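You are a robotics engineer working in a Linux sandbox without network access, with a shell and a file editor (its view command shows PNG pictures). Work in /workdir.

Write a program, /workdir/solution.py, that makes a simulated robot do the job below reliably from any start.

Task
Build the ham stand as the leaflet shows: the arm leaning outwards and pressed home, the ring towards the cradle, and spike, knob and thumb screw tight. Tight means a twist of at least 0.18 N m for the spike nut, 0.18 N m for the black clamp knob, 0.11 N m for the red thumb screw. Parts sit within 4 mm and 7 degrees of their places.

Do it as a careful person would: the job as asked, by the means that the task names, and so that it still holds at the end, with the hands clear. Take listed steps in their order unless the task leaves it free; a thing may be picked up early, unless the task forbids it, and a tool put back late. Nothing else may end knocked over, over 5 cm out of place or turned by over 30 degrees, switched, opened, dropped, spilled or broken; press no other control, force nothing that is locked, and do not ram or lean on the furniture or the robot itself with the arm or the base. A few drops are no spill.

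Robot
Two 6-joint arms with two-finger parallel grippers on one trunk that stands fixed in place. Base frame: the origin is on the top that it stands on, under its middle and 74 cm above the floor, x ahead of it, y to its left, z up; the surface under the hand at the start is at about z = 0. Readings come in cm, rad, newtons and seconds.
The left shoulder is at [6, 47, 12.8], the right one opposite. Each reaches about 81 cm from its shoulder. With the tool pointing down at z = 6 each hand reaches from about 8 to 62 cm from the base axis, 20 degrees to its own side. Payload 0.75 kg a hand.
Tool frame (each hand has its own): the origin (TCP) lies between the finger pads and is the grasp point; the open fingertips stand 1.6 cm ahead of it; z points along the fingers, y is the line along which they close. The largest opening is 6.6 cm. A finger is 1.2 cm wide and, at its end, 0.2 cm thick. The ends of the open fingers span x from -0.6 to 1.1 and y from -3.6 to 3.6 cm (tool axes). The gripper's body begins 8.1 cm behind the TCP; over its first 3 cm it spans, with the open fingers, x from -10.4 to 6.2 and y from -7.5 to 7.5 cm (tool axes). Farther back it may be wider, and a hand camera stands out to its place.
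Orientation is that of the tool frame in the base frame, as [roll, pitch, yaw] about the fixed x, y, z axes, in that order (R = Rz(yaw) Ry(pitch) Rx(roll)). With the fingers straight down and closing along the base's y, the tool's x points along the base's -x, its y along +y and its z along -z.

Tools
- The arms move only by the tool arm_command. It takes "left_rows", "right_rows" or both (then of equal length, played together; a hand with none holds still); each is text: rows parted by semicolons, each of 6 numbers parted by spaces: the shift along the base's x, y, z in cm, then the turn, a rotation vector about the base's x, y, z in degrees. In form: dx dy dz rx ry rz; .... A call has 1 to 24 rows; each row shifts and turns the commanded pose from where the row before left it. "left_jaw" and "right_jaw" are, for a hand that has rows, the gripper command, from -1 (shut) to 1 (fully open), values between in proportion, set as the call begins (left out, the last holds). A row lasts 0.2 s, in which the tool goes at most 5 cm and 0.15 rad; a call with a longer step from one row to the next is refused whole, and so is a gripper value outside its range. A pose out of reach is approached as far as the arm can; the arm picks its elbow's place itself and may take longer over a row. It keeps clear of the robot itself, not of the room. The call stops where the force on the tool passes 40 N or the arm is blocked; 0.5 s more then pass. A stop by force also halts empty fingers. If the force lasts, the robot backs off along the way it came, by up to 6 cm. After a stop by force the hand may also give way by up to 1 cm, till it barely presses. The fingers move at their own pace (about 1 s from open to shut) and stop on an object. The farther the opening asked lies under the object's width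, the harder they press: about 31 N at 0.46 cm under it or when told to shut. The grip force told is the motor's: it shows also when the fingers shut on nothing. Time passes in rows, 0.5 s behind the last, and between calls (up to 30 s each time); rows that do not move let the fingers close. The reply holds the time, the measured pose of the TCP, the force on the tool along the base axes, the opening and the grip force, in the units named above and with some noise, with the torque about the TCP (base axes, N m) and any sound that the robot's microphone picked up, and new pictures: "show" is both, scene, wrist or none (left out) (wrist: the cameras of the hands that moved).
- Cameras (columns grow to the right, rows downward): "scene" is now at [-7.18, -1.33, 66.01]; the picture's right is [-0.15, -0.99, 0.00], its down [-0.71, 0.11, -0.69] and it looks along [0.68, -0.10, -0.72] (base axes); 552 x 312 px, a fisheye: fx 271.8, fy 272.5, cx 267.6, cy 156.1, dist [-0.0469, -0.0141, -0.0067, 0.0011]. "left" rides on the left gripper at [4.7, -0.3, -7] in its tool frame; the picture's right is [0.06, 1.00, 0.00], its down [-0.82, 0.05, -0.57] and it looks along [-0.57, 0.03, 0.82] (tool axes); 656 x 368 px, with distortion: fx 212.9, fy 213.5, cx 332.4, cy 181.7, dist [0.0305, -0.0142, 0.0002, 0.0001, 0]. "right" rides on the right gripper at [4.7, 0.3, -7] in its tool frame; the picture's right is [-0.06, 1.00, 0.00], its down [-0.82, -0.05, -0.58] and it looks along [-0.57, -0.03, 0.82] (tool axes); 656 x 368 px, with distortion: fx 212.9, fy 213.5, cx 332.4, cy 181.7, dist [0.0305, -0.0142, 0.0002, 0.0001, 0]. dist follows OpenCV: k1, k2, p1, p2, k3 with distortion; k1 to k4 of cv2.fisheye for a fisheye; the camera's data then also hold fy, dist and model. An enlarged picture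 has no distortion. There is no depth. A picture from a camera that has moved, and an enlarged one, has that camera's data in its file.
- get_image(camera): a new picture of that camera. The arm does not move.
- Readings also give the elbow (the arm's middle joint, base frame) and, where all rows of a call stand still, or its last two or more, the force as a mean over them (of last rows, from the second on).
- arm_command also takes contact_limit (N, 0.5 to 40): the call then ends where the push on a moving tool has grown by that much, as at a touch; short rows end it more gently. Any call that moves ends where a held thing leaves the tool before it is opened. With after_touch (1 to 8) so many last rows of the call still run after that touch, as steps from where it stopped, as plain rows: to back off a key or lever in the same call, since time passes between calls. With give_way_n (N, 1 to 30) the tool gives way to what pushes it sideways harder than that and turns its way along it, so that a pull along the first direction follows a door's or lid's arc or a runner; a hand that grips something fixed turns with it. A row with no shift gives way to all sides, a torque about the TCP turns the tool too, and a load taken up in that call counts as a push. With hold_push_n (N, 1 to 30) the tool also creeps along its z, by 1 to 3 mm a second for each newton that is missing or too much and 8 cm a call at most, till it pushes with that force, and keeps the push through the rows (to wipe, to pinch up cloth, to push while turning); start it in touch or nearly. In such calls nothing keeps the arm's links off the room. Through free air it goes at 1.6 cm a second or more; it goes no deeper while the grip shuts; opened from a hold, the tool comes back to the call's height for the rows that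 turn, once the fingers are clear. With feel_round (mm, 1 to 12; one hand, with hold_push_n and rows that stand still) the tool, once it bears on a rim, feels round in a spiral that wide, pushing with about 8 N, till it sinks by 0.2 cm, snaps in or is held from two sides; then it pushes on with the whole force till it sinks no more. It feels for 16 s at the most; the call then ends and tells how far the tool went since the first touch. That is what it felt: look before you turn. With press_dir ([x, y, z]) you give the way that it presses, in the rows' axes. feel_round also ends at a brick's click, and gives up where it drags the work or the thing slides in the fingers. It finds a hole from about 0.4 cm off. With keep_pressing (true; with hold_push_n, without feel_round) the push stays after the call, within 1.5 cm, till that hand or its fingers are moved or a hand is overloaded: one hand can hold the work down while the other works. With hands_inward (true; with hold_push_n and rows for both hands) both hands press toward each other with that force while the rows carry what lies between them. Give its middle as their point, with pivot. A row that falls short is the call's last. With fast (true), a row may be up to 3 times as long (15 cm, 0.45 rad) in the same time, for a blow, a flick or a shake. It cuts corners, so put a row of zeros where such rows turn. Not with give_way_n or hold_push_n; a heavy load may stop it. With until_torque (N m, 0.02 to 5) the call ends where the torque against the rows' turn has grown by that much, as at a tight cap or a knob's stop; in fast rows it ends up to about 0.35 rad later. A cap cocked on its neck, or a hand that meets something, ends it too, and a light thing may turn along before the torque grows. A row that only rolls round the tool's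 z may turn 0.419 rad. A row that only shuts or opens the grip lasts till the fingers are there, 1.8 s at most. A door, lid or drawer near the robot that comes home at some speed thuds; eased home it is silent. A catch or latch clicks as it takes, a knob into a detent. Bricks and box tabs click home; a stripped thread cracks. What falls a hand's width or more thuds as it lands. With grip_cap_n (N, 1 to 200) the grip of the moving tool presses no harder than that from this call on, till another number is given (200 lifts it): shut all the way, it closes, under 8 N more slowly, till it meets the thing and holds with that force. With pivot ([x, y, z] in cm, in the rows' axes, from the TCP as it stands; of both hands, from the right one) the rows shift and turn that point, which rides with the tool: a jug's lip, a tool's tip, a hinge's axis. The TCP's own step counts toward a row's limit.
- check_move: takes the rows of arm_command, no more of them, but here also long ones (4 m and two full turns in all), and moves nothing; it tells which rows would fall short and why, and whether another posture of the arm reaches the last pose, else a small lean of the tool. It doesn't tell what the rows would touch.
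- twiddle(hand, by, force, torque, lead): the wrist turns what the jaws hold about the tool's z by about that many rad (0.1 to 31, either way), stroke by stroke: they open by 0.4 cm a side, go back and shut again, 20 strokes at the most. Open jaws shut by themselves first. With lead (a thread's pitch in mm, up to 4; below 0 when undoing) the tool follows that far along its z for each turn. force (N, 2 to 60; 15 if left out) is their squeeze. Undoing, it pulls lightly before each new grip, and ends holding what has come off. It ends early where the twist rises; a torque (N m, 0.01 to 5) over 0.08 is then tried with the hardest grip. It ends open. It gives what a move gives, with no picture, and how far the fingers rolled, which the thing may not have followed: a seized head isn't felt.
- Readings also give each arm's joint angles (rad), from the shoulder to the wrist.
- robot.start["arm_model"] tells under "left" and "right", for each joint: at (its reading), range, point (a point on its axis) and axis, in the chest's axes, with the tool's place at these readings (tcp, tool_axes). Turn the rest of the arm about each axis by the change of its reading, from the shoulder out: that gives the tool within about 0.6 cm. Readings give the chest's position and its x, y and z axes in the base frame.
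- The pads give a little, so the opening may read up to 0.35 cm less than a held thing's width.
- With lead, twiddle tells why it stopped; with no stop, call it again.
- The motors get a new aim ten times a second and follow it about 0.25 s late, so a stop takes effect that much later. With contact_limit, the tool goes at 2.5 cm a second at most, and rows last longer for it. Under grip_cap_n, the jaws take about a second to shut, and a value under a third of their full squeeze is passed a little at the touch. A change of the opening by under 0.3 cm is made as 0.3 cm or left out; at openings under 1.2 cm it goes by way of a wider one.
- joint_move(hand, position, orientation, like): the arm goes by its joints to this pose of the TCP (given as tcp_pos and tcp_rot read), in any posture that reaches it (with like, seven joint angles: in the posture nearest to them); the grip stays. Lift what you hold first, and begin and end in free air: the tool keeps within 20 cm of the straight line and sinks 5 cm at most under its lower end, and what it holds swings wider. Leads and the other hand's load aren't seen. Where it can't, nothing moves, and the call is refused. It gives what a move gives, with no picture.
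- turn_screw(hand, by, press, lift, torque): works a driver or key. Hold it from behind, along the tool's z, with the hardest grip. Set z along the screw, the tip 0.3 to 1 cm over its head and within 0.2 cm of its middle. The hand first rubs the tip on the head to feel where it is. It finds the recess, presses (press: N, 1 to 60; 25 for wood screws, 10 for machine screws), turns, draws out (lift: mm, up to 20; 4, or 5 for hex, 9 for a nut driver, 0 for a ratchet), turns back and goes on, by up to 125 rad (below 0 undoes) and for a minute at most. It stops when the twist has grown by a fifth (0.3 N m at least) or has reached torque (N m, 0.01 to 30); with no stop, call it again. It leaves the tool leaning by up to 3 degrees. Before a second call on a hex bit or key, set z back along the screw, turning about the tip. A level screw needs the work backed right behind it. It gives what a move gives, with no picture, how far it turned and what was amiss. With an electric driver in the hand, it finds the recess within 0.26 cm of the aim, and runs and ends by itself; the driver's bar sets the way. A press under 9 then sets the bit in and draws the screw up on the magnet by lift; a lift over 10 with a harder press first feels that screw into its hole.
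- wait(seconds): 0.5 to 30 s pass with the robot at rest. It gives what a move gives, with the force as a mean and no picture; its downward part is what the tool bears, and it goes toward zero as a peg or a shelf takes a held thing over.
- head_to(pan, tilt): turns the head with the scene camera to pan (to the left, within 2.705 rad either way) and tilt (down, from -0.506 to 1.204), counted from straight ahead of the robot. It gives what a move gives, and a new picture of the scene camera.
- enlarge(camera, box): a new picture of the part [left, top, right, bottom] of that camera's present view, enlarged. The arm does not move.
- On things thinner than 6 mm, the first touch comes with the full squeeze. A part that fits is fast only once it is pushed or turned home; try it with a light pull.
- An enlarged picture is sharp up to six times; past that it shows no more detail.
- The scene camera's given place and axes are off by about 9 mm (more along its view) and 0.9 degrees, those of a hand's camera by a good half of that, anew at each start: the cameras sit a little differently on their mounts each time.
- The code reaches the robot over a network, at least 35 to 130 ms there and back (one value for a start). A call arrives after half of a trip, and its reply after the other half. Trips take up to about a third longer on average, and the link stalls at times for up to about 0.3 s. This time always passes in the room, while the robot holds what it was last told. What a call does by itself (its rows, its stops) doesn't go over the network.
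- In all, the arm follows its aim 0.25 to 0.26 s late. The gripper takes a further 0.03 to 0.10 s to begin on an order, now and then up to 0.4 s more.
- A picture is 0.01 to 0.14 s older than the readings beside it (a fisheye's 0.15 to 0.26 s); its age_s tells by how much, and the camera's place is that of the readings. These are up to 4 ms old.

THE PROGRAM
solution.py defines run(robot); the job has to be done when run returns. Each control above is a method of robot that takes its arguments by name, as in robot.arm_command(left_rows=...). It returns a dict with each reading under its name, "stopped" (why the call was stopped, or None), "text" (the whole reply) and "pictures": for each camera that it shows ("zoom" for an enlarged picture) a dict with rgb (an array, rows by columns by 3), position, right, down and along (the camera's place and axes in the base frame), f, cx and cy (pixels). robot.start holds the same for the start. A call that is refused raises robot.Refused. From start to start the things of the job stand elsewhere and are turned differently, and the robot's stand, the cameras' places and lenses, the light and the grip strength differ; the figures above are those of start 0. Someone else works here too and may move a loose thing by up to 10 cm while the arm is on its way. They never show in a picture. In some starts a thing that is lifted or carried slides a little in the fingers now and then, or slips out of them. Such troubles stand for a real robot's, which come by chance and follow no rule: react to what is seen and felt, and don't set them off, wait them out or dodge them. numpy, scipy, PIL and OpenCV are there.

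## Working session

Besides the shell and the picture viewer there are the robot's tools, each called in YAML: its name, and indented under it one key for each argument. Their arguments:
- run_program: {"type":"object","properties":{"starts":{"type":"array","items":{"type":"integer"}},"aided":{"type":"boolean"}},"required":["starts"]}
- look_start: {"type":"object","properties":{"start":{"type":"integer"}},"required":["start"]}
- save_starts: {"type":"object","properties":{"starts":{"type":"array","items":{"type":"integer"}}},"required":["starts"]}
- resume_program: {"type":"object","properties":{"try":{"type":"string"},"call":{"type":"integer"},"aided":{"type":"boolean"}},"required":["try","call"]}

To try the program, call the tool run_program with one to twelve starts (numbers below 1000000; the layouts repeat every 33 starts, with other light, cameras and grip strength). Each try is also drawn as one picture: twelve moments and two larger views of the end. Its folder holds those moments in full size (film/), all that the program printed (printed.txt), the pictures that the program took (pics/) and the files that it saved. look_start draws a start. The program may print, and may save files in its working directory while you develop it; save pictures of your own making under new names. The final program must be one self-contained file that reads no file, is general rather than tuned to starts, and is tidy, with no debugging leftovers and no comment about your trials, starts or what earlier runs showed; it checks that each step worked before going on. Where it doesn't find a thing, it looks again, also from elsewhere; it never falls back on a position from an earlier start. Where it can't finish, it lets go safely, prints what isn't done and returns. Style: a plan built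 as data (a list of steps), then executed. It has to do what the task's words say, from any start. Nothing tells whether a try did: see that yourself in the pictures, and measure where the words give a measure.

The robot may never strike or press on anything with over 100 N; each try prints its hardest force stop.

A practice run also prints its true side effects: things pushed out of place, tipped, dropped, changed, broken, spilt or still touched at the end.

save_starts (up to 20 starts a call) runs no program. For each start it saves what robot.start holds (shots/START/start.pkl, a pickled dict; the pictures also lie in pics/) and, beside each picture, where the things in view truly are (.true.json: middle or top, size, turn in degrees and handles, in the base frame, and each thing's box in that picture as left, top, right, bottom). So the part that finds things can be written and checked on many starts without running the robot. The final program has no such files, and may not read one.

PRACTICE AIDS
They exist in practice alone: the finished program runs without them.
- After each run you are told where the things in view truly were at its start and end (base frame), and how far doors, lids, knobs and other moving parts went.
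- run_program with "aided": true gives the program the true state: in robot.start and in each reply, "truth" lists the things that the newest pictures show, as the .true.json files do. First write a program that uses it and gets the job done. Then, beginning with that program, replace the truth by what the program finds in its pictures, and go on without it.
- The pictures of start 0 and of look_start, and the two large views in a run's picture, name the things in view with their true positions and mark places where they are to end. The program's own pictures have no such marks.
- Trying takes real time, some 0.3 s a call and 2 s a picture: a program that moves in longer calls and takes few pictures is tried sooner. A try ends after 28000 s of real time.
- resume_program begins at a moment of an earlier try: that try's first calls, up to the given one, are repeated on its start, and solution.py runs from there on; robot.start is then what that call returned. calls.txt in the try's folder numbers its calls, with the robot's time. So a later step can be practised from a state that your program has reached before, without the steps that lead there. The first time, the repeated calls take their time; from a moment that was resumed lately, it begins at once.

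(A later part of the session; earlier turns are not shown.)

```bash
cd /workdir && cat src/80_looker.py src/90_plan.py src/65_eyes.py
```

```text
# ---------------------------------------------------------------- looking about

def facing(yaw, tilt=0.0):
    """The tool's axes with the fingers down, the camera on the side of yaw, and tilted towards it."""
    return rot(Z * yaw) @ rot(X * np.pi) @ rot(Y * tilt)


def nearer(point):
    return min(SIDES, key=lambda side: np.linalg.norm(shoulder(side) - point))


class Looker:
    """Keeps the world up to date by the cameras of the head and the hands."""

    def __init__(self, robot):
        self.world, self.hands, self.parked = World(), {}, set()
        self.belief = self.world.belief
        for side in SIDES:
            self.hands[side] = Hand(robot, self.world, side, self.hands)
        self.eyes = Eyes(robot, self.world, self.hands)
        self.refuted = []       # things with places where they seemed to be, but were not
        self.least = 1.18       # the score at which a sighting is believed

    def park(self, keep=None):
        for side, hand in self.hands.items():
            if side != keep and side not in self.parked:
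                hand.travel(pose((24, 50 * SIDES[side], 32), facing(np.pi)), margin=3)
                self.parked.add(side)

    def use(self, side):
        """The hand of this side, with the other one out of its way."""
        self.park(keep=side)
        self.parked.discard(side)
        return self.hands[side]

    def look_at(self, hand, name, border=1.0):
        """Makes sure of a thing. True if it has not moved."""
        view = self.eyes.shoot(hand.side, apply(self.world.place(name), KINDS[name].cloud), border)
        verdict = self.eyes.observe(view, name, wary=True)
        if verdict == 'gone':
            raise Lost(name)
        return verdict != 'moved'

    def look_from(self, side, target, distance, scatter):
        """Brings a hand's camera this far from a point, from a direction chosen by chance. False if it cannot."""
        space = self.hands[side].space()
        for attempt in range(600):
            lean = np.r_[self.world.random.normal(0, scatter + attempt / 1500, 2), 0]
            axes = rot(lean) @ facing(self.world.random.uniform(0, 2 * np.pi), 0.3)
            tool = pose(target - axes @ (LENS[:3, 3] + distance * unit(Z - 0.45 * X)), axes)
            joints = joints_for(side, tool)
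            if leeway(joints) > 0.1 and space.room(joints) > 2.9:
                self.use(side).travel(tool, None if self.world.held_by(side) else WIDEST, margin=3)
                return True
        return False

    def scan_from_head(self):
        self.park()
        tiles = [np.array(list(product((x, x + 42), (y, y + 50), (0,)))) for x in (-8, 30) for y in (-73, -25, 23)]
        chart = Chart([self.eyes.shoot('scene')] + [self.eyes.shoot('scene', tile, 0) for tile in tiles], (-18, -90), (86, 82))
        if self.world.table is None:
            self.world.stand_at(chart.table_top())
        return recognise(self.world, self.eyes, chart, self.least, self.refuted)

    def scan_from_hand(self, point, half, distance, leniency=0.0):
        """Searches a square of the table with the nearer hand's camera. Returns the sightings that are in doubt."""
        world, target = self.world, np.r_[point[:2], 0]
        side = nearer(target)
        if not self.look_from(side, target, distance, 0.1):
            return []
        view = self.eyes.shoot(side, np.array(oblong(2 * half, 2 * half, 0, *target[:2])), 0)
        for name, carrier in world.carrier.items():
            if carrier is None and np.abs(apply(world.place(name), KINDS[name].hull) - target).max(axis=1).min() < half - 2:
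                self.eyes.observe(view, name, wary=True)
        chart = Chart([self.eyes.aimed(view)], target[:2] - half, target[:2] + half, 200 // half)
        return recognise(world, self.eyes, chart, self.least - leniency, self.refuted)

    def find(self, name):
        """Looks for a thing where it was last seen, then from the head, then all over the table from the hands."""
        last, hints = self.world.last_seen.get(name), []
        if last is not None:
            hints += self.scan_from_hand(last, 14, 27)
            self.refuted += [(name, last)] * (name not in [hint.name for hint in hints])
        if name not in self.world.carrier:
            hints += self.scan_from_head()
        hints = [(hint.place[:3, 3], 12, 22, 0.1) for hint in sorted(hints, key=lambda hint: -hint.score) if hint.name == name]
        for square in hints[:3] + [(point, 22, 32) for point in product((32, 8, 54), (-16, 16, -48, 48))]:
            if name not in self.world.carrier:
                self.scan_from_hand(*square)
        if name not in self.world.carrier:
            self.refuted.clear()
            self.least = max(0.95, self.least - 0.12)
            raise Trouble(f'the {name} is nowhere to be seen')

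    def confirm(self, name, cameras):
        """Looks at a thing and all that bears it, with one camera after the other till it is seen. True if it is."""
        world = self.world
        for camera in cameras:
            if camera == 'scene':
                self.park()
            elif not self.look_from(camera, world.middle(name), 22, 0.4):
                continue
            for link in world.chain(name):
                view = self.eyes.shoot(camera, apply(world.place(link), KINDS[link].hull), 3)
                if self.eyes.observe(view, link, wary=True) in SEEN and link == name:
                    return True
        return False

    def survey(self):
        for side in SIDES:
            self.eyes.observe_fingers(self.eyes.wide[side])
        self.eyes.turn_head(0.0, 1.05)
        self.scan_from_head()

    def calibrate(self, side):
        """Learns the arm's errors from how the base and the fingers look in several postures."""
        if 'base' not in self.world.carrier:
            self.find('base')
        good = 0
        for _ in range(8):
            target = apply(self.world.place('base'), [self.world.random.uniform(-12, 12), 0, PLATE_TOP])
            if self.look_from(side, target, self.world.random.uniform(22, 28), 0.35):
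                view = self.eyes.shoot(side)
                good += self.eyes.observe(view, 'base', wary=good > 1) in SEEN
                if good < 3:
                    self.eyes.observe_fingers(view)
                if good == 4:
                    return
        raise Lost('base')

    def find_all(self):
        for name in KINDS:
            if name not in self.world.carrier and name != 'leaflet':
                self.find(name)


# ---------------------------------------------------------------- the job

PLAN = [
    ('survey',),
    ('calibrate', 'left'),
    ('calibrate', 'right'),
    ('find_all',),
    ('draw_base',),
    ('make_room',),
    ('fit', 'dish'),
    ('fit', 'spacer'),
    ('fit', 'cradle'),
    ('fit', 'nut'),
    ('tighten', 'nut'),
    ('fit', 'arm'),
    ('press', 'arm'),
    ('fit', 'ring'),
    ('fit', 'washer'),
    ('fit', 'knob'),
    ('tighten', 'knob'),
    ('fit', 'screw'),
    ('tighten', 'screw'),
    ('inspect',),
]
ATTEMPTS = 9        # for each step


def attempt(robot, action, *arguments):
    """Runs an action. Returns what stood in its way, if anything did."""
    try:
        action(*arguments)
    except (Trouble, robot.Refused, np.linalg.LinAlgError) as trouble:
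        print(f'{action.__name__}: {trouble}')
        return trouble
    return None


def carry_out(robot, worker, done):
    """Works through the plan, and goes back in it for a part that has come off. Returns the steps left undone."""
    world, failures, trouble = worker.world, Counter(), None
    while True:
        done -= {step for step in done if step[-1] in SEATS and world.seats.get(step[-1]) is not SEATS[step[-1]]}
        if set(KINDS) - set(world.carrier) - {'leaflet'}:
            done.discard(('find_all',))
        steps = [step for step in PLAN if step not in done]
        if not steps or failures[steps[0]] >= ATTEMPTS:
            return steps
        step = steps[0]
        world.wary = failures[step] > 0
        if trouble:
            trouble = attempt(robot, worker.recover, trouble, failures[step])
        else:
            trouble = attempt(robot, getattr(worker, step[0]), *step[1:])
            if not trouble:
                done.add(step)
        failures[step] += bool(trouble)


def run(robot):
    worker = Worker(robot)
    undone = carry_out(robot, worker, set())
    if undone:
        for action in (worker.empty_hands, worker.park):
            if attempt(robot, action):
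                attempt(robot, action)
        print('Not done:', ', '.join(' '.join(step) for step in undone))
    else:
        print('The ham stand is built.')


# ---------------------------------------------------------------- looking

SEEN = ('there', 'moved')


class Eyes:
    """Takes pictures and works what they show into the world."""

    def __init__(self, robot, world, hands):
        self.robot, self.world, self.hands = robot, world, hands
        self.wide = {camera: self.view(camera, picture) for camera, picture in robot.start['pictures'].items()}

    def view(self, camera, picture):
        view = View(picture)
        view.source = camera
        if camera == 'scene':
            middle = self.wide['scene'].told if 'scene' in getattr(self, 'wide', {}) else view.told
            view.mount = [middle, 'scene', inv(middle) @ view.told]
        else:
            view.mount = [LENS, camera + ' lens', inv(self.hands[camera].told @ LENS) @ view.told]
        return self.aimed(view)

    def chain(self, view):
        return self.world.chain(None if view.source == 'scene' else view.source) + view.mount

    def aimed(self, view):
        view.camera = self.world.belief.locate(self.chain(view))
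        return view

    def turn_head(self, pan, tilt):
        picture = self.robot.head_to(pan=pan, tilt=tilt)['pictures']['scene']
        del self.wide['scene']
        self.wide['scene'] = self.view('scene', picture)

    def shoot(self, camera, points=None, border=1.0):
        """A picture: the whole view, or the part round these points enlarged."""
        wide = self.aimed(self.wide[camera])
        if points is not None:
            pixels = wide.project(points)
            spare = border * wide.focal[0] / np.linalg.norm(points - wide.eye, axis=1)[:, None]
            corner = np.array([wide.width, wide.height])
            low = np.clip((pixels - spare).min(axis=0), 0, corner - 60)
            high = np.clip((pixels + spare).max(axis=0), low + 60, corner)
            if np.all(high - low < 0.9 * corner) or camera == 'scene':
                reply = self.robot.enlarge(camera=camera, box=[int(value) for value in (*low, *high)])
                return self.view(camera, reply['pictures']['zoom'])
        return self.view(camera, self.robot.get_image(camera=camera)['pictures'][camera])

    def match(self, view, shape, chain, blockers, doubt=np.zeros((6, 6))):
        """The best fit of a shape near where its chain puts it, and what the filter needs to take it in."""
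        self.aimed(view)
        prior, slopes, covariance = self.world.belief.relative(chain, self.chain(view))
        middle, axes = apply(prior, shape.centre), np.kron(np.eye(2), prior[:3, :3])
        distance = np.linalg.norm(middle - view.eye)
        sight = pose(rotation=swing(Z, middle - view.eye))
        covariance = covariance + axes @ doubt @ axes.T + spread(
            (0.012, 0.012, distance * (0.003 + 0.02 / shape.radius)), 0.03 / shape.radius, sight)
        across = np.linalg.eigvalsh(sight[:3, :2].T @ covariance[:3, :3] @ sight[:3, :2])[-1] ** 0.5
        twist = np.linalg.eigvalsh(covariance[3:, 3:])[-1] ** 0.5
        blur = np.hypot(across, twist * shape.radius / 2) / distance * view.focal[0]
        if len(view.outline(shape, prior, blockers, count=120)[0]) < 12:
            return None
        starts = [(prior, 2.5)] + [(prior, min(8, 1.5 * blur))] * int(blur > 2.5)
        if blur > 4:
            random = np.random.default_rng(0)
            guesses = [prior] + [nudge(prior, random.multivariate_normal(np.zeros(6), covariance))
                                 for _ in range(int(min(24, blur)))]
            starts += [(start, 6) for start in seek(shape, guesses, view, 3 * across, blockers)]
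        results = []
        for start, reach in starts:
            place, after, support = fit(shape, prior, covariance, [view], start, blockers, reach)
            change = gap(place, prior)
            surprise = np.sqrt(change @ np.linalg.solve(covariance, change))
            results.append(Match(support - 0.004 * surprise ** 2, support, surprise, (slopes, covariance, change, after)))
        return max(results, key=lambda result: result.score)

    def observe(self, view, name, wary=False):
        """Corrects the belief by a thing's outline; if wary, it also tries whether the thing has been moved.

        Returns how it found the thing: 'there', 'moved', 'gone' or 'hidden'."""
        world = self.world
        question = (view, KINDS[name].shape, world.chain(name), world.shapes(without=name))
        found, verdict = self.match(*question), 'there'
        if found is None:
            return 'hidden'
        if wary:
            other = self.match(*question, world.mishap(name))
            if other.sound and (other.score > found.score + 0.06 or not found.sound):
                world.belief.loosen(name, world.mishap(name))
                found, verdict = other, 'moved'
        if not found.sound:
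            return 'gone'
        world.belief.absorb(*found.update)
        return verdict

    def anchor(self, view, sighting):
        """Ties a thing that has just been found to the camera that saw it."""
        shape, chain = KINDS[sighting.name].shape, self.world.chain(sighting.name)
        prior, slopes, covariance = self.world.belief.relative(chain, self.chain(self.aimed(view)))
        place, after, _ = fit(shape, prior, covariance, [view], blockers=self.world.shapes(sighting.name), reach=4)
        self.world.belief.absorb(slopes, covariance, gap(place, prior), after)

    def observe_fingers(self, view):
        found = self.match(view, finger_edges(self.world.openings[view.source]), self.world.chain(view.source), ())
        if found is not None and found.support > 0.55:
            self.world.belief.absorb(*found.update)


@dataclass
class Match:
    score: float
    support: float
    surprise: float
    update: tuple

    @property
    def sound(self):
        return self.support > 0.45 and self.surprise < 6
```

```bash
cd /workdir && cat src/75_planner.py; cat dev/dbg.py
```

```text
# ---------------------------------------------------------------- planning where to hold a part and where to put it

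STAND_OFF = 4.0     # how far the hand is drawn back to look at what it takes or has left


@dataclass
class Berth:
    """A pose in which a part stays when the hand lets go: on the table or in a seat."""
    place: np.ndarray
    seat: Seat = None
    cost: float = 0.0
    lean: float = 0.0       # how far the hand leans to one finger's side

    @property
    def rise(self):
        return self.seat.gates[0] + 0.8 if self.seat else 1.5


@dataclass
class Hold:
    """A hand's grasp on a part at a berth. The spin is a turn after which the part looks the same."""
    side: str
    grasp: Grasp
    spin: np.ndarray
    berth: Berth

    def tool(self, place):
        """The tool's pose when the part has this one."""
        return place @ self.spin @ self.grasp.tool @ askew(self.berth.lean)


def askew(lean):
    return shift(z=0.6) @ turn(X * lean) @ shift(z=-0.6)


def actual_grasp(world, name):
    side, in_hand = world.carrier[name], world.belief.poses[name]
    square = angle_between(in_hand[:3, 2], -Z) < 10 * DEG and np.linalg.norm(inv(in_hand)[:2, 3]) < 0.6
    return Grasp(inv(in_hand), world.openings[side], 0.0, square)


def room_on_table(world, boxes, points):
    """How far points are from the boxes, and from the strip along the table's edge."""
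    return np.minimum(distances(boxes, points).min(axis=0), world.inland(points) - 5)


def free_spots(world, name, avoid=(), radius=None):
    """Well spread places on the table with room for a part, or for a disc of this radius."""
    spots = np.array(list(product(np.arange(6, 52, 2.0), np.arange(-56, 57, 2.0), [1.0])))
    room = room_on_table(world, world.obstacles(ignore=[name]) + list(avoid), spots) - (radius or KINDS[name].shape.radius)
    costs = 0.5 * np.maximum(5 - room, 0) + 0.03 * np.linalg.norm(spots - world.place(name)[:3, 3], axis=1)
    costs[room < 1.5] = np.inf
    chosen = []
    while np.isfinite(costs.min()) and len(chosen) < 48:
        chosen.append(spots[costs.argmin(), :2])
        costs[np.linalg.norm(spots - spots[costs.argmin()], axis=1) < 7] = np.inf
    return chosen


def table_berths(world, name, ups, avoid=()):
    kind, boxes, berths = KINDS[name], world.obstacles(ignore=[name]) + list(avoid), []
    for spot, up in product(free_spots(world, name, avoid, min(kind.shape.radius, 4.0)), ups):
        for yaw in kind.yaws(up, np.pi / 6):
            place = kind.rest(up, spot, yaw)
            room = room_on_table(world, boxes, apply(place, kind.hull)).min()
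            cost = 0.5 * max(5 - room, 0) + 0.03 * np.linalg.norm(spot - world.place(name)[:2, 3])
            berths += [Berth(place, None, cost + 3 * (kind.round and abs(up[2]) < 0.9))] * int(room > 1.5)
    return berths


def seat_berth(world, seat, cost=0.0):
    return Berth(world.seat_place(seat), seat, cost)


class Regrasps:
    """Finds the easiest way, by one grasp or several, from where a part is to one of the goals."""

    def __init__(self, world, name, starts, goals, stops=(), grasps=None, ignore=()):
        """Without starts, the part starts in the hand that holds it."""
        self.kind, self.holder = KINDS[name], None if starts else world.carrier[name]
        self.berths, self.starts = (starts or [None]) + goals + list(stops), len(starts) or 1
        self.goals = slice(self.starts, self.starts + len(goals))
        self.grasps = (grasps or self.kind.grasps) + ([] if starts else [actual_grasp(world, name)])
        self.tools = self.kind.spins[None] @ np.array([grasp.tool for grasp in self.grasps])[:, None]
        self.boxes, self.over_table = world.obstacles(ignore=[name, *ignore]), {}
        self.extra = np.tile([8 + grasp.cost for grasp in self.grasps], 2)
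        self.extra += world.random.uniform(0, 5 * world.wary, len(self.extra))
        self.costs = np.array([self.ease(berth) for berth in self.berths], np.float32)
        if self.holder:
            self.costs[0, list(SIDES).index(self.holder), -1] = 0

    def ease(self, berth):
        """For each hand, grasp and spin: how awkward the arm's posture is at this berth."""
        costs = np.full((2, *self.tools.shape[:2]), np.inf)
        if berth is None:
            return costs
        level, tools = (*berth.place[2].round(3), berth.lean), self.tools @ askew(berth.lean) if berth.lean else self.tools
        if level not in self.over_table:
            heights = berth.place[2] @ tools
            corners = np.array([np.pad(hand_corners(grasp.opening), ((0, 0), (0, 1)), constant_values=1)
                                for grasp in self.grasps])
            lowest = heights @ corners.transpose(0, 2, 1) - 0.4 * (corners[:, None, :, 2] < -5)
            lowest[-1] += 0.35 * bool(self.holder)
            self.over_table[level] = (lowest.min(axis=2) > 0.02) & (heights[..., 2] < -0.3)
        usable = self.over_table[level]
        if berth.seat and berth.seat.torque:
            usable = usable & np.array([grasp.square for grasp in self.grasps])[:, None]
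        tools = berth.place @ tools[usable]
        tilt = np.arccos(np.clip(-tools[:, 2, 2], -1, 1))
        for index, side in enumerate(SIDES):
            if np.linalg.norm(berth.place[:3, 3] - shoulder(side)) < 88:
                joints = joints_for(side, np.array([tools, shift(z=berth.rise) @ tools, tools @ shift(z=-STAND_OFF)]))
                spare = (leeway(joints) + [[0], [0], [0.08]]).min(axis=0)
                cost = 12 * np.maximum(0.3 - spare, 0) + 2 * tilt ** 2 + 0.1 * joints[0, :, 5] ** 2 + joints[0, :, 3] ** 2
                costs[index][usable] = np.where(spare > 0.02, cost, np.inf)
        return costs

    def crowding(self, hold):
        """The added cost of things near the hand, and over it."""
        tool = hold.tool(hold.berth.place)
        back = tool @ shift(z=-STAND_OFF)
        joints = joints_for(hold.side, np.array([tool, back, shift(z=hold.berth.rise) @ tool, shift(z=8) @ back]))
        space, room = Space(hold.side, self.boxes, hold.grasp.opening), 3.0
        for posture in joints[:3]:
            room = min(room, space.room(posture))
            if room < -0.05:
                return np.inf
        return 4 * max(0.0, 1.2 - room) + 10 * max(0.0, 0.3 - room) + 2 * np.clip(1.2 - space.room(joints[3]), 0, 3)

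    def cheapest(self, best):
        """The cost of the cheapest way, and its holds as (berth, hand and grasp)."""
        stay = np.array([berth.cost if berth else 0 for berth in self.berths])
        starting = np.arange(len(best)) < self.starts
        reached, rounds, found = np.where(starting, stay, np.inf), [], (np.inf, None)
        for _ in range(4):
            picks = reached[:, None] + best
            puts = picks.min(axis=0) + self.extra + best
            rounds.append((picks.argmin(axis=0), puts.argmin(axis=1)))
            reached = np.where(starting, np.inf, puts.min(axis=1) + stay)
            berth = self.starts + reached[self.goals].argmin()
            if reached[berth] < found[0]:
                found = (reached[berth], [])
                for sources, grasps in rounds[::-1]:
                    found[1][:0] = [(sources[grasps[berth]], grasps[berth]), (berth, grasps[berth])]
                    berth = sources[grasps[berth]]
            reached[self.goals] = np.inf
            if reached.min() + 8 >= found[0]:
                break
        return found

    def solve(self):
        """The cost and the holds. What stands near a hold is only looked at once the hold seems worth having."""
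        costs = self.costs.reshape(len(self.berths), -1, self.kind.turns)
        best, checked = costs.min(axis=2), np.zeros(costs.shape, bool)
        checked[0] = self.holder is not None
        while True:
            total, way = self.cheapest(best)
            if way is None:
                return np.inf, []
            holds, sure = [], True
            for berth, option in way:
                side, grasp = list(SIDES)[option // len(self.grasps)], self.grasps[option % len(self.grasps)]
                while True:
                    spin = costs[berth, option].argmin()
                    hold = Hold(side, grasp, self.kind.spins[spin], self.berths[berth])
                    if checked[berth, option, spin] or np.isinf(costs[berth, option, spin]):
                        break
                    costs[berth, option, spin] += self.crowding(hold)
                    checked[berth, option, spin] = True
                sure &= costs[berth, option, spin] < best[berth, option] + 0.2
                best[berth, option] = costs[berth, option, spin]
                holds.append(hold)
            if sure:
                return total, holds


def plan_holds(world, name, goals, avoid=()):
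    """The holds that bring a part to one of the goals: where it is taken, where it is put, and so on."""
    kind, carrier, place = KINDS[name], world.carrier[name], world.place(name)
    starts = [] if carrier in SIDES else [Berth(place, world.seats.get(name))]
    if carrier is None:
        starts += [Berth(place, None, 2 + 0.3 * abs(lean), lean * DEG) for lean in kind.leans]
    lodgings = [seat_berth(world, seat) for seat in LODGINGS.get(name, []) if seat.carrier in world.carrier]
    as_it_lies = kind.settled(place)[2, :3]
    likely = [up for up in kind.rests if max(up @ as_it_lies, up @ Z, up @ kind.rests[0]) > 0.99]
    cost, holds = Regrasps(world, name, starts, goals).solve() if goals else (np.inf, [])
    for ups, enough in ((likely, 19), (kind.rests, np.inf)):
        if goals and cost >= enough:
            cost, holds = Regrasps(world, name, starts, goals, table_berths(world, name, ups, avoid) + lodgings).solve()
    topples = [] if holds or as_it_lies @ Z > 0.99 else table_berths(world, name, kind.topples, avoid)
    if topples:
        holds = Regrasps(world, name, starts, topples, grasps=kind.grasps + list(kind.rescues)).solve()[1]
    if not holds:
        raise Trouble(f'no hand can bring the {name} to its place', name)
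    return holds


def seat_on_base(name):
    return np.eye(4) if name == 'base' else seat_on_base(SEATS[name].carrier) @ SEATS[name].place


def hemmed_in(world, name):
    """Whether a part will be hard to get at once the parts before it stand on the base."""
    earlier, berths = list(SEATS)[:list(SEATS).index(name)], [Berth(world.place(name))]
    without, beside = (Regrasps(world, name, berths, berths, ignore=earlier) for _ in range(2))
    beside.boxes += [(world.place('base') @ seat_on_base(other) @ frame, *sizes)
                     for other in earlier for frame, *sizes in KINDS[other].boxes]
    return beside.solve()[0] > without.solve()[0] + 5


def elbow_room(base):
    """The parts of the table, round the stud and the socket, from which the stand will keep the hands."""
    return [drum(10, 0, 3, STUD_X, base), drum(14, 0, 3, SOCKET_X, base)]


# ---------------------------------------------------------------- planning how to draw the base within reach

GYRATION = 20.0     # how far from its middle the base's friction acts


def spare_reach(places):
    """For each pose of the base and each threaded part: by how much the nearer hand outreaches it from above."""
    wrists = np.array([(seat_on_base(name) @ shift(z=seat.gates[0] + STAND_OFF + WRIST + TIP + 1.6))[:, 3]
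                       for name, seat in SEATS.items() if seat.torque])
    wrists = (places @ wrists.T).swapaxes(-1, -2)[..., :3]
    reach = np.min([np.linalg.norm(wrists - shoulder(side), axis=-1) for side in SIDES], axis=0)
    return np.minimum(UPPER_ARM + FOREARM - 0.5 - reach, np.linalg.norm(wrists[..., :2], axis=-1) - 13)


def dragged(place, handle, way):
    """The poses through which the base slides when a point of it is drawn along the way."""
    path = [place]
    for _ in range(8):
        lever = np.cross(Z, path[-1][:3, :3] @ handle) / GYRATION
        pull = np.linalg.solve(np.eye(3) + np.outer(lever, lever), way / 8)
        path.append(nudge(path[-1], np.r_[pull, Z * (lever @ pull) / GYRATION]))


def pan_lag(side, point, way):
    """How far the base's friction holds the arm's soft first joint back."""
    return 0.002 * np.cross(point - shoulder(side), unit(way))[2]


@dataclass
class Drag:
    hold: Hold
    handle: np.ndarray
    path: np.ndarray
    in_the_way: list


def plan_drag(world):
    """The drag that brings the threads best within reach for the least upset, or None if none is worth it."""
    def awkwardness(place):
        return np.sum(np.maximum(3.5 - spare_reach(place), 0) ** 1.5)

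    start, options = world.place('base'), []
    for x, way in product((STUD_X, SOCKET_X), product(range(-20, 21, 2), range(-24, 25, 2), [0])):
        path = dragged(start, x * X, np.array(way, float))
        options.append((awkwardness(path[-1]) + 0.15 * np.linalg.norm(way), x * X, np.array(way, float), path))
    rim = block(38, 15, 0.5, PLATE_TOP).cloud(1.5)
    fixed = ROBOT_BOXES + world.walls + [part for name in ('holder', 'leaflet') for part in world.boxes(name)]
    loose = [name for name in SEATS if world.carrier.get(name, '') is None]
    best = (awkwardness(start) - 1, None)
    for cost, handle, way, path in sorted(options, key=lambda option: option[0]):
        if cost >= best[0]:
            break
        swept = [apply(place, rim) for place in path[::2]]

        def crowds(boxes, margin):
            gaps = np.array([distances(boxes, points).min(axis=1) for points in swept])
            return np.any(gaps < np.minimum(gaps[0] - 0.2, margin + 0.1 * np.linalg.norm(way)))

        if crowds(fixed, 1.5) or world.inland(swept[-1]).min() < 2:
            continue
        in_the_way = [name for name in loose if crowds(world.boxes(name), 2.5)]
        grasps = [grasp for grasp in KINDS['base'].grasps if abs(grasp.tool[0, 3] - handle[0]) < 2
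                  and abs((start @ grasp.tool)[:3, 1] @ unit(way)) > 0.7]
        cost += 2.5 * len(in_the_way)
        if cost < best[0] and grasps:
            regrasps = Regrasps(world, 'base', [Berth(start)], [Berth(path[-1])], [], grasps, in_the_way)
            for index, side in enumerate(SIDES):
                lag = abs(pan_lag(side, apply(start, handle), way)) * np.linalg.norm(apply(start, handle) - shoulder(side))
                regrasps.costs[0, index] += 8 * max(0.0, lag - 2.5) ** 2
            ease, holds = regrasps.solve()
            if holds and cost + 0.3 * (ease - 8) < best[0]:
                best = (cost + 0.3 * (ease - 8), Drag(holds[0], handle, path, in_the_way))
    return best[1]


# ---- development aids (not part of the final program)
import pickle, time, json, os
np.set_printoptions(precision=2, suppress=True, linewidth=220)
STEP = [0]; SHOTS = [0]; CALLS = [0]; KEEP = True
def jpg(rgb): return cv2.imencode('.jpg', rgb, [cv2.IMWRITE_JPEG_QUALITY, 95, cv2.IMWRITE_JPEG_SAMPLING_FACTOR, cv2.IMWRITE_JPEG_SAMPLING_FACTOR_444])[1]
class Counted:
    """counts the calls, and saves the world at marks so that a try can be resumed"""
    def __init__(self, robot): self.r = robot; self.start = robot.start; self.Refused = robot.Refused
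    def __getattr__(self, n):
        f = getattr(self.r, n)
        def g(**k):
            CALLS[0] += 1; r = f(**k); self.last = r
            if r.get('stopped'): print('   STOPPED', r['stopped'][:110])
            for l in r.get('text', '').split('\n'):
                if 'sound' in l or 'heard' in l: print('   SOUND', CALLS[0], l)
            return r
        return g
def mark(w, tag):
    d = dict(world=w.world.__dict__, belief=w.belief.__dict__, hands={s: {k: v for k, v in h.__dict__.items() if k not in ('robot', 'world', 'reply', 'pair')} for s, h in w.hands.items()},
             wide={c: {k: x for k, x in v.__dict__.items() if k not in ('rgb', 'smooth', 'im')} for c, v in w.eyes.wide.items()}, extra={k: v for k, v in w.__dict__.items() if k not in ('robot', 'world', 'belief', 'hands', 'eyes', 'recover')}, calls=CALLS[0], shots=SHOTS[0])
    d['world'] = {k: v for k, v in d['world'].items() if k != 'belief'}
    d['world']['seats'] = {n: -1 if s is SEATS[n] else [t is s for t in LODGINGS[n]].index(True) for n, s in w.world.seats.items()}; d['step'] = STEP[0]
    pickle.dump(d, open(f'mark_{CALLS[0]}.pkl', 'wb')); print(f'== mark {CALLS[0]}: {tag}', flush=True)
def restore(w, path):
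    d = pickle.load(open(path, 'rb')); w.world.__dict__.update(d['world']); w.belief.__dict__.update(d['belief']); w.__dict__.update(d['extra'])
    w.world.seats = {n: SEATS[n] if s < 0 else LODGINGS[n][s] for n, s in w.world.seats.items()}; STEP[0] = d['step']
    for s, h in w.hands.items(): h.__dict__.update(d['hands'][s])
    for c, v in d['wide'].items(): w.eyes.wide[c] = View.__new__(View); w.eyes.wide[c].__dict__.update(v)
    CALLS[0] = d['calls']; SHOTS[0] = d['shots']
LAST = [0]; _match = Eyes.match
def match_dbg(self, view, shape, chain, blockers, *a, **k):
    prior = self.world.belief.locate(chain); r = _match(self, view, shape, chain, blockers, *a, **k)
    name = next((n for n, kind in KINDS.items() if kind.shape is shape), 'fingers')
    if a and r is not None and r.score < LAST[0] + 0.03: return r
    LAST[0] = -1 if r is None else r.score
    if not hasattr(view, 'n'):
        SHOTS[0] += 1; view.n = SHOTS[0]; view.im = (255 * (view.rgb[..., ::-1] / 255.) ** .7).astype('uint8'); view.k = 0
    if r is not None:
        ch = r.update[2]
        print(f'   #{view.n} {view.source} {name}{" WARY" * len(a)} sup {r.support:.2f} surp {r.surprise:.1f} d', ch[:3], (ch[3:] / DEG).round(1))
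        p = nudge(prior, ch); pts, _ = view.outline(shape, p, blockers, count=250)
        for a in view.project(apply(p, pts)):
            cv2.circle(view.im, (int(round(a[0] * 16)), int(round(a[1] * 16))), 12, [(255, 255, 0), (255, 0, 255), (0, 255, 255), (0, 255, 0)][view.k % 4], -1, cv2.LINE_AA, 4)
        view.k += 1; cv2.putText(view.im, f'#{view.n} {name} {r.support:.2f} {r.surprise:.1f}', (3, 14 * view.k), 0, .45, (255, 0, 0), 1)
        pickle.dump(dict(rgb=jpg(view.rgb), focal=view.focal, middle=view.middle, dist=view.dist, fisheye=view.fisheye, camera=view.camera, place=p, prior=prior, cov=r.update[1], name=name, source=view.source,
                         carrier=dict(self.world.carrier), places={n: self.world.place(n) for n in list(self.world.carrier) + list(SIDES)}, joints=dict(self.world.joints), openings=dict(self.world.openings)), open(f'v{view.n:03d}_{name}.pkl', 'wb')) if KEEP else None
    cv2.imwrite(f'v{view.n:03d}.jpg', view.im)
    return r
Eyes.match = match_dbg
def start_truth():
    s = int(os.getcwd().split('start')[-1].split('_')[0]) % 33
    return {t['name'].split()[-1]: t for c in ('scene', 'left', 'right') for t in json.load(open(f'/workdir/shots/{s}/pics/000_{c}.true.json'))['things']}
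def show(h):
    t=h.berth.place@h.spin@h.grasp.tool
    return '%s(%s%2.0f,%3.0f t%2.0f)'%(h.side[0],h.berth.seat.carrier[0]+' ' if h.berth.seat else '',*t[:2,3],np.degrees(np.arccos(np.clip(-t[2,2],-1,1))))
LOG = []
_send = Hand.send
def send_dbg(self, rows, opening=None, **o):
    before = dict(q0=self.joints, aim0=self.aim); r = _send(self, rows, opening, **o); p = self.reply; s = self.side
    LOG.append(dict(before, n=CALLS[0], side=s, rows=np.array(rows), opening=opening, o=o, q=self.joints, goal=self.goal, told=self.told, stopped=r, held=self.world.held_by(s),
                    w=np.r_[p[s + '_force'], p[s + '_ft_torque']], mean=p.get(s + '_mean force'), op=self.opening))
    return r
Hand.send = send_dbg
_hop = Hand.hop
def hop_dbg(self, joints):
    before = dict(q0=self.joints, aim0=self.aim); t0 = self.told; _hop(self, joints); p = self.reply; s = self.side; want = frames(s, joints)[5]
    LOG.append(dict(before, n=CALLS[0], side=s, rows=np.array([gap(want, t0)]), opening=None, o={'hop': (gap(self.told, want)[:3] * 10).round(1)}, q=self.joints, goal=joints, told=self.told, stopped=None,
                    held=self.world.held_by(s), w=np.r_[p[s + '_force'], p[s + '_ft_torque']], op=self.opening, bias=self.bias, clock=p['clock']))
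Hand.hop = hop_dbg
def dump(): pickle.dump(LOG, open('log.pkl', 'wb'))
def extra_text(r): return ' | '.join(l for l in r['text'].split('\n') if not l.startswith(('left_', 'right_', 'clock', 'chest', 'head')))
def resumed(robot, path):
    r = Counted(robot); r.start = pickle.load(open('/workdir/shots/0/start.pkl', 'rb')); w = Worker(r); restore(w, '/workdir/runs/' + path + '.pkl'); return w

_plan = plan_holds
def plan_holds(world, name, goals, avoid=()):
    t = time.process_time(); H = _plan(world, name, goals, avoid)
    print(name, 'plan', ' '.join(show(h) for h in H[world.carrier[name] in SIDES:]), '%.0fs' % (time.process_time() - t)); return H
_drag = plan_drag
def plan_drag(world):
    d = _drag(world); print('drag', spare_reach(world.place('base')), d and (d.handle[0], gap(d.path[-1], d.path[0]), show(d.hold), d.in_the_way)); return d
_recognise = recognise
def recognise(world, eyes, chart, *a):
    had = set(world.carrier); SHOTS[0] += 1
    pickle.dump(dict(chart=dict({k: v for k, v in chart.__dict__.items() if k not in ('smooth', 'colours', 'slate')}, rgb=jpg(chart.rgb), seen=np.packbits(chart.seen)), world={k: v for k, v in world.__dict__.items() if k not in ('belief', 'seats')}, belief=world.belief.__dict__), open(f'chart{SHOTS[0]:03d}.pkl', 'wb'))
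    hints = _recognise(world, eyes, chart, *a); im = chart.rgb[..., ::-1].copy(); eyes.aimed(chart)
    for n in world.carrier:
        p = world.place(n); pts, _ = chart.outline(KINDS[n].shape, p, count=300)
        for a in chart.project(apply(p, pts)): cv2.circle(im, (int(a[0] * 16), int(a[1] * 16)), 10, (255, 255, 0) if n in had else (255, 0, 255), -1, cv2.LINE_AA, 4)
    cv2.imwrite(f'v{SHOTS[0]:03d}.jpg', im)
    print(f'   #{SHOTS[0]} chart', chart.source, *[f'{n}{world.middle(n).round(1)}' for n in world.carrier if n not in had], 'MISSING', [n for n in KINDS if n not in world.carrier], [(h.name, round(float(h.score), 2)) for h in hints if h.name not in world.carrier]); return hints
_anchor = Eyes.anchor
def anchor_dbg(self, view, s): print('%s %.2f;' % (s.name, s.score), end=' '); _anchor(self, view, s)
Eyes.anchor = anchor_dbg
for _n in ('pick', 'let_go'):
    def _wrapped(self, *a, _f=getattr(Worker, _n), _n=_n):
        r = _f(self, *a); mark(self, _n + ' ' + [x for x in a if isinstance(x, str)][0]); return r
    setattr(Worker, _n, _wrapped)
NUMBER = int(os.getcwd().split('start')[-1].split('_')[0]) if 'start' in os.getcwd() else 0
DICE = np.random.default_rng(NUMBER); DOOMED = {n for n in SEATS if NUMBER >= 990000 and DICE.random() < 0.6}
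_follow = Hand.follow
def follow_dbg(self, corners, **o):
    held = self.world.held_by(self.side)
    if 'opening' in o and held in DOOMED and len(corners) > 2:
        DOOMED.discard(held); _follow(self, corners[:DICE.integers(2, min(len(corners), 7))]); print('INJECTED DROP', held, self.world.middle(held)); self.jaw(WIDEST)
        self.world.forget(held); raise Trouble(f'DROP {held}')
    _follow(self, corners, **o)
Hand.follow = follow_dbg
import traceback
def run(robot):
    global attempt
    w = resumed(robot, RESUME) if RESUME else Worker(Counted(robot)); notes = []; t0 = time.time(); _attempt = attempt
    if UNTIL: del PLAN[PLAN.index(UNTIL) + 1:]
    def attempt(robot, action, *a):
        step = (action.__name__, *a)
        if step[0] != 'recover' and step in PLAN:
            STEP[0] = PLAN.index(step)
            if STEP[0]: mark(w, 'begin ' + ' '.join(step))
        t = _attempt(robot, action, *a)
        if t: notes.append(f'{CALLS[0]}:{t}'.replace('the ', '')[:60])
        return t
    try:
        left = carry_out(robot, w, set(PLAN[:STEP[0]]))
        if left: notes.insert(0, f'GAVE UP at {left[0]}')
    except Exception:
        print(traceback.format_exc()); notes.insert(0, 'CRASH ' + traceback.format_exc()[-200:])
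    dump(); print(' ' * 2500); print(f'calls {CALLS[0]} real {time.time() - t0:.0f} s', *notes[:12], sep=' | ')
```

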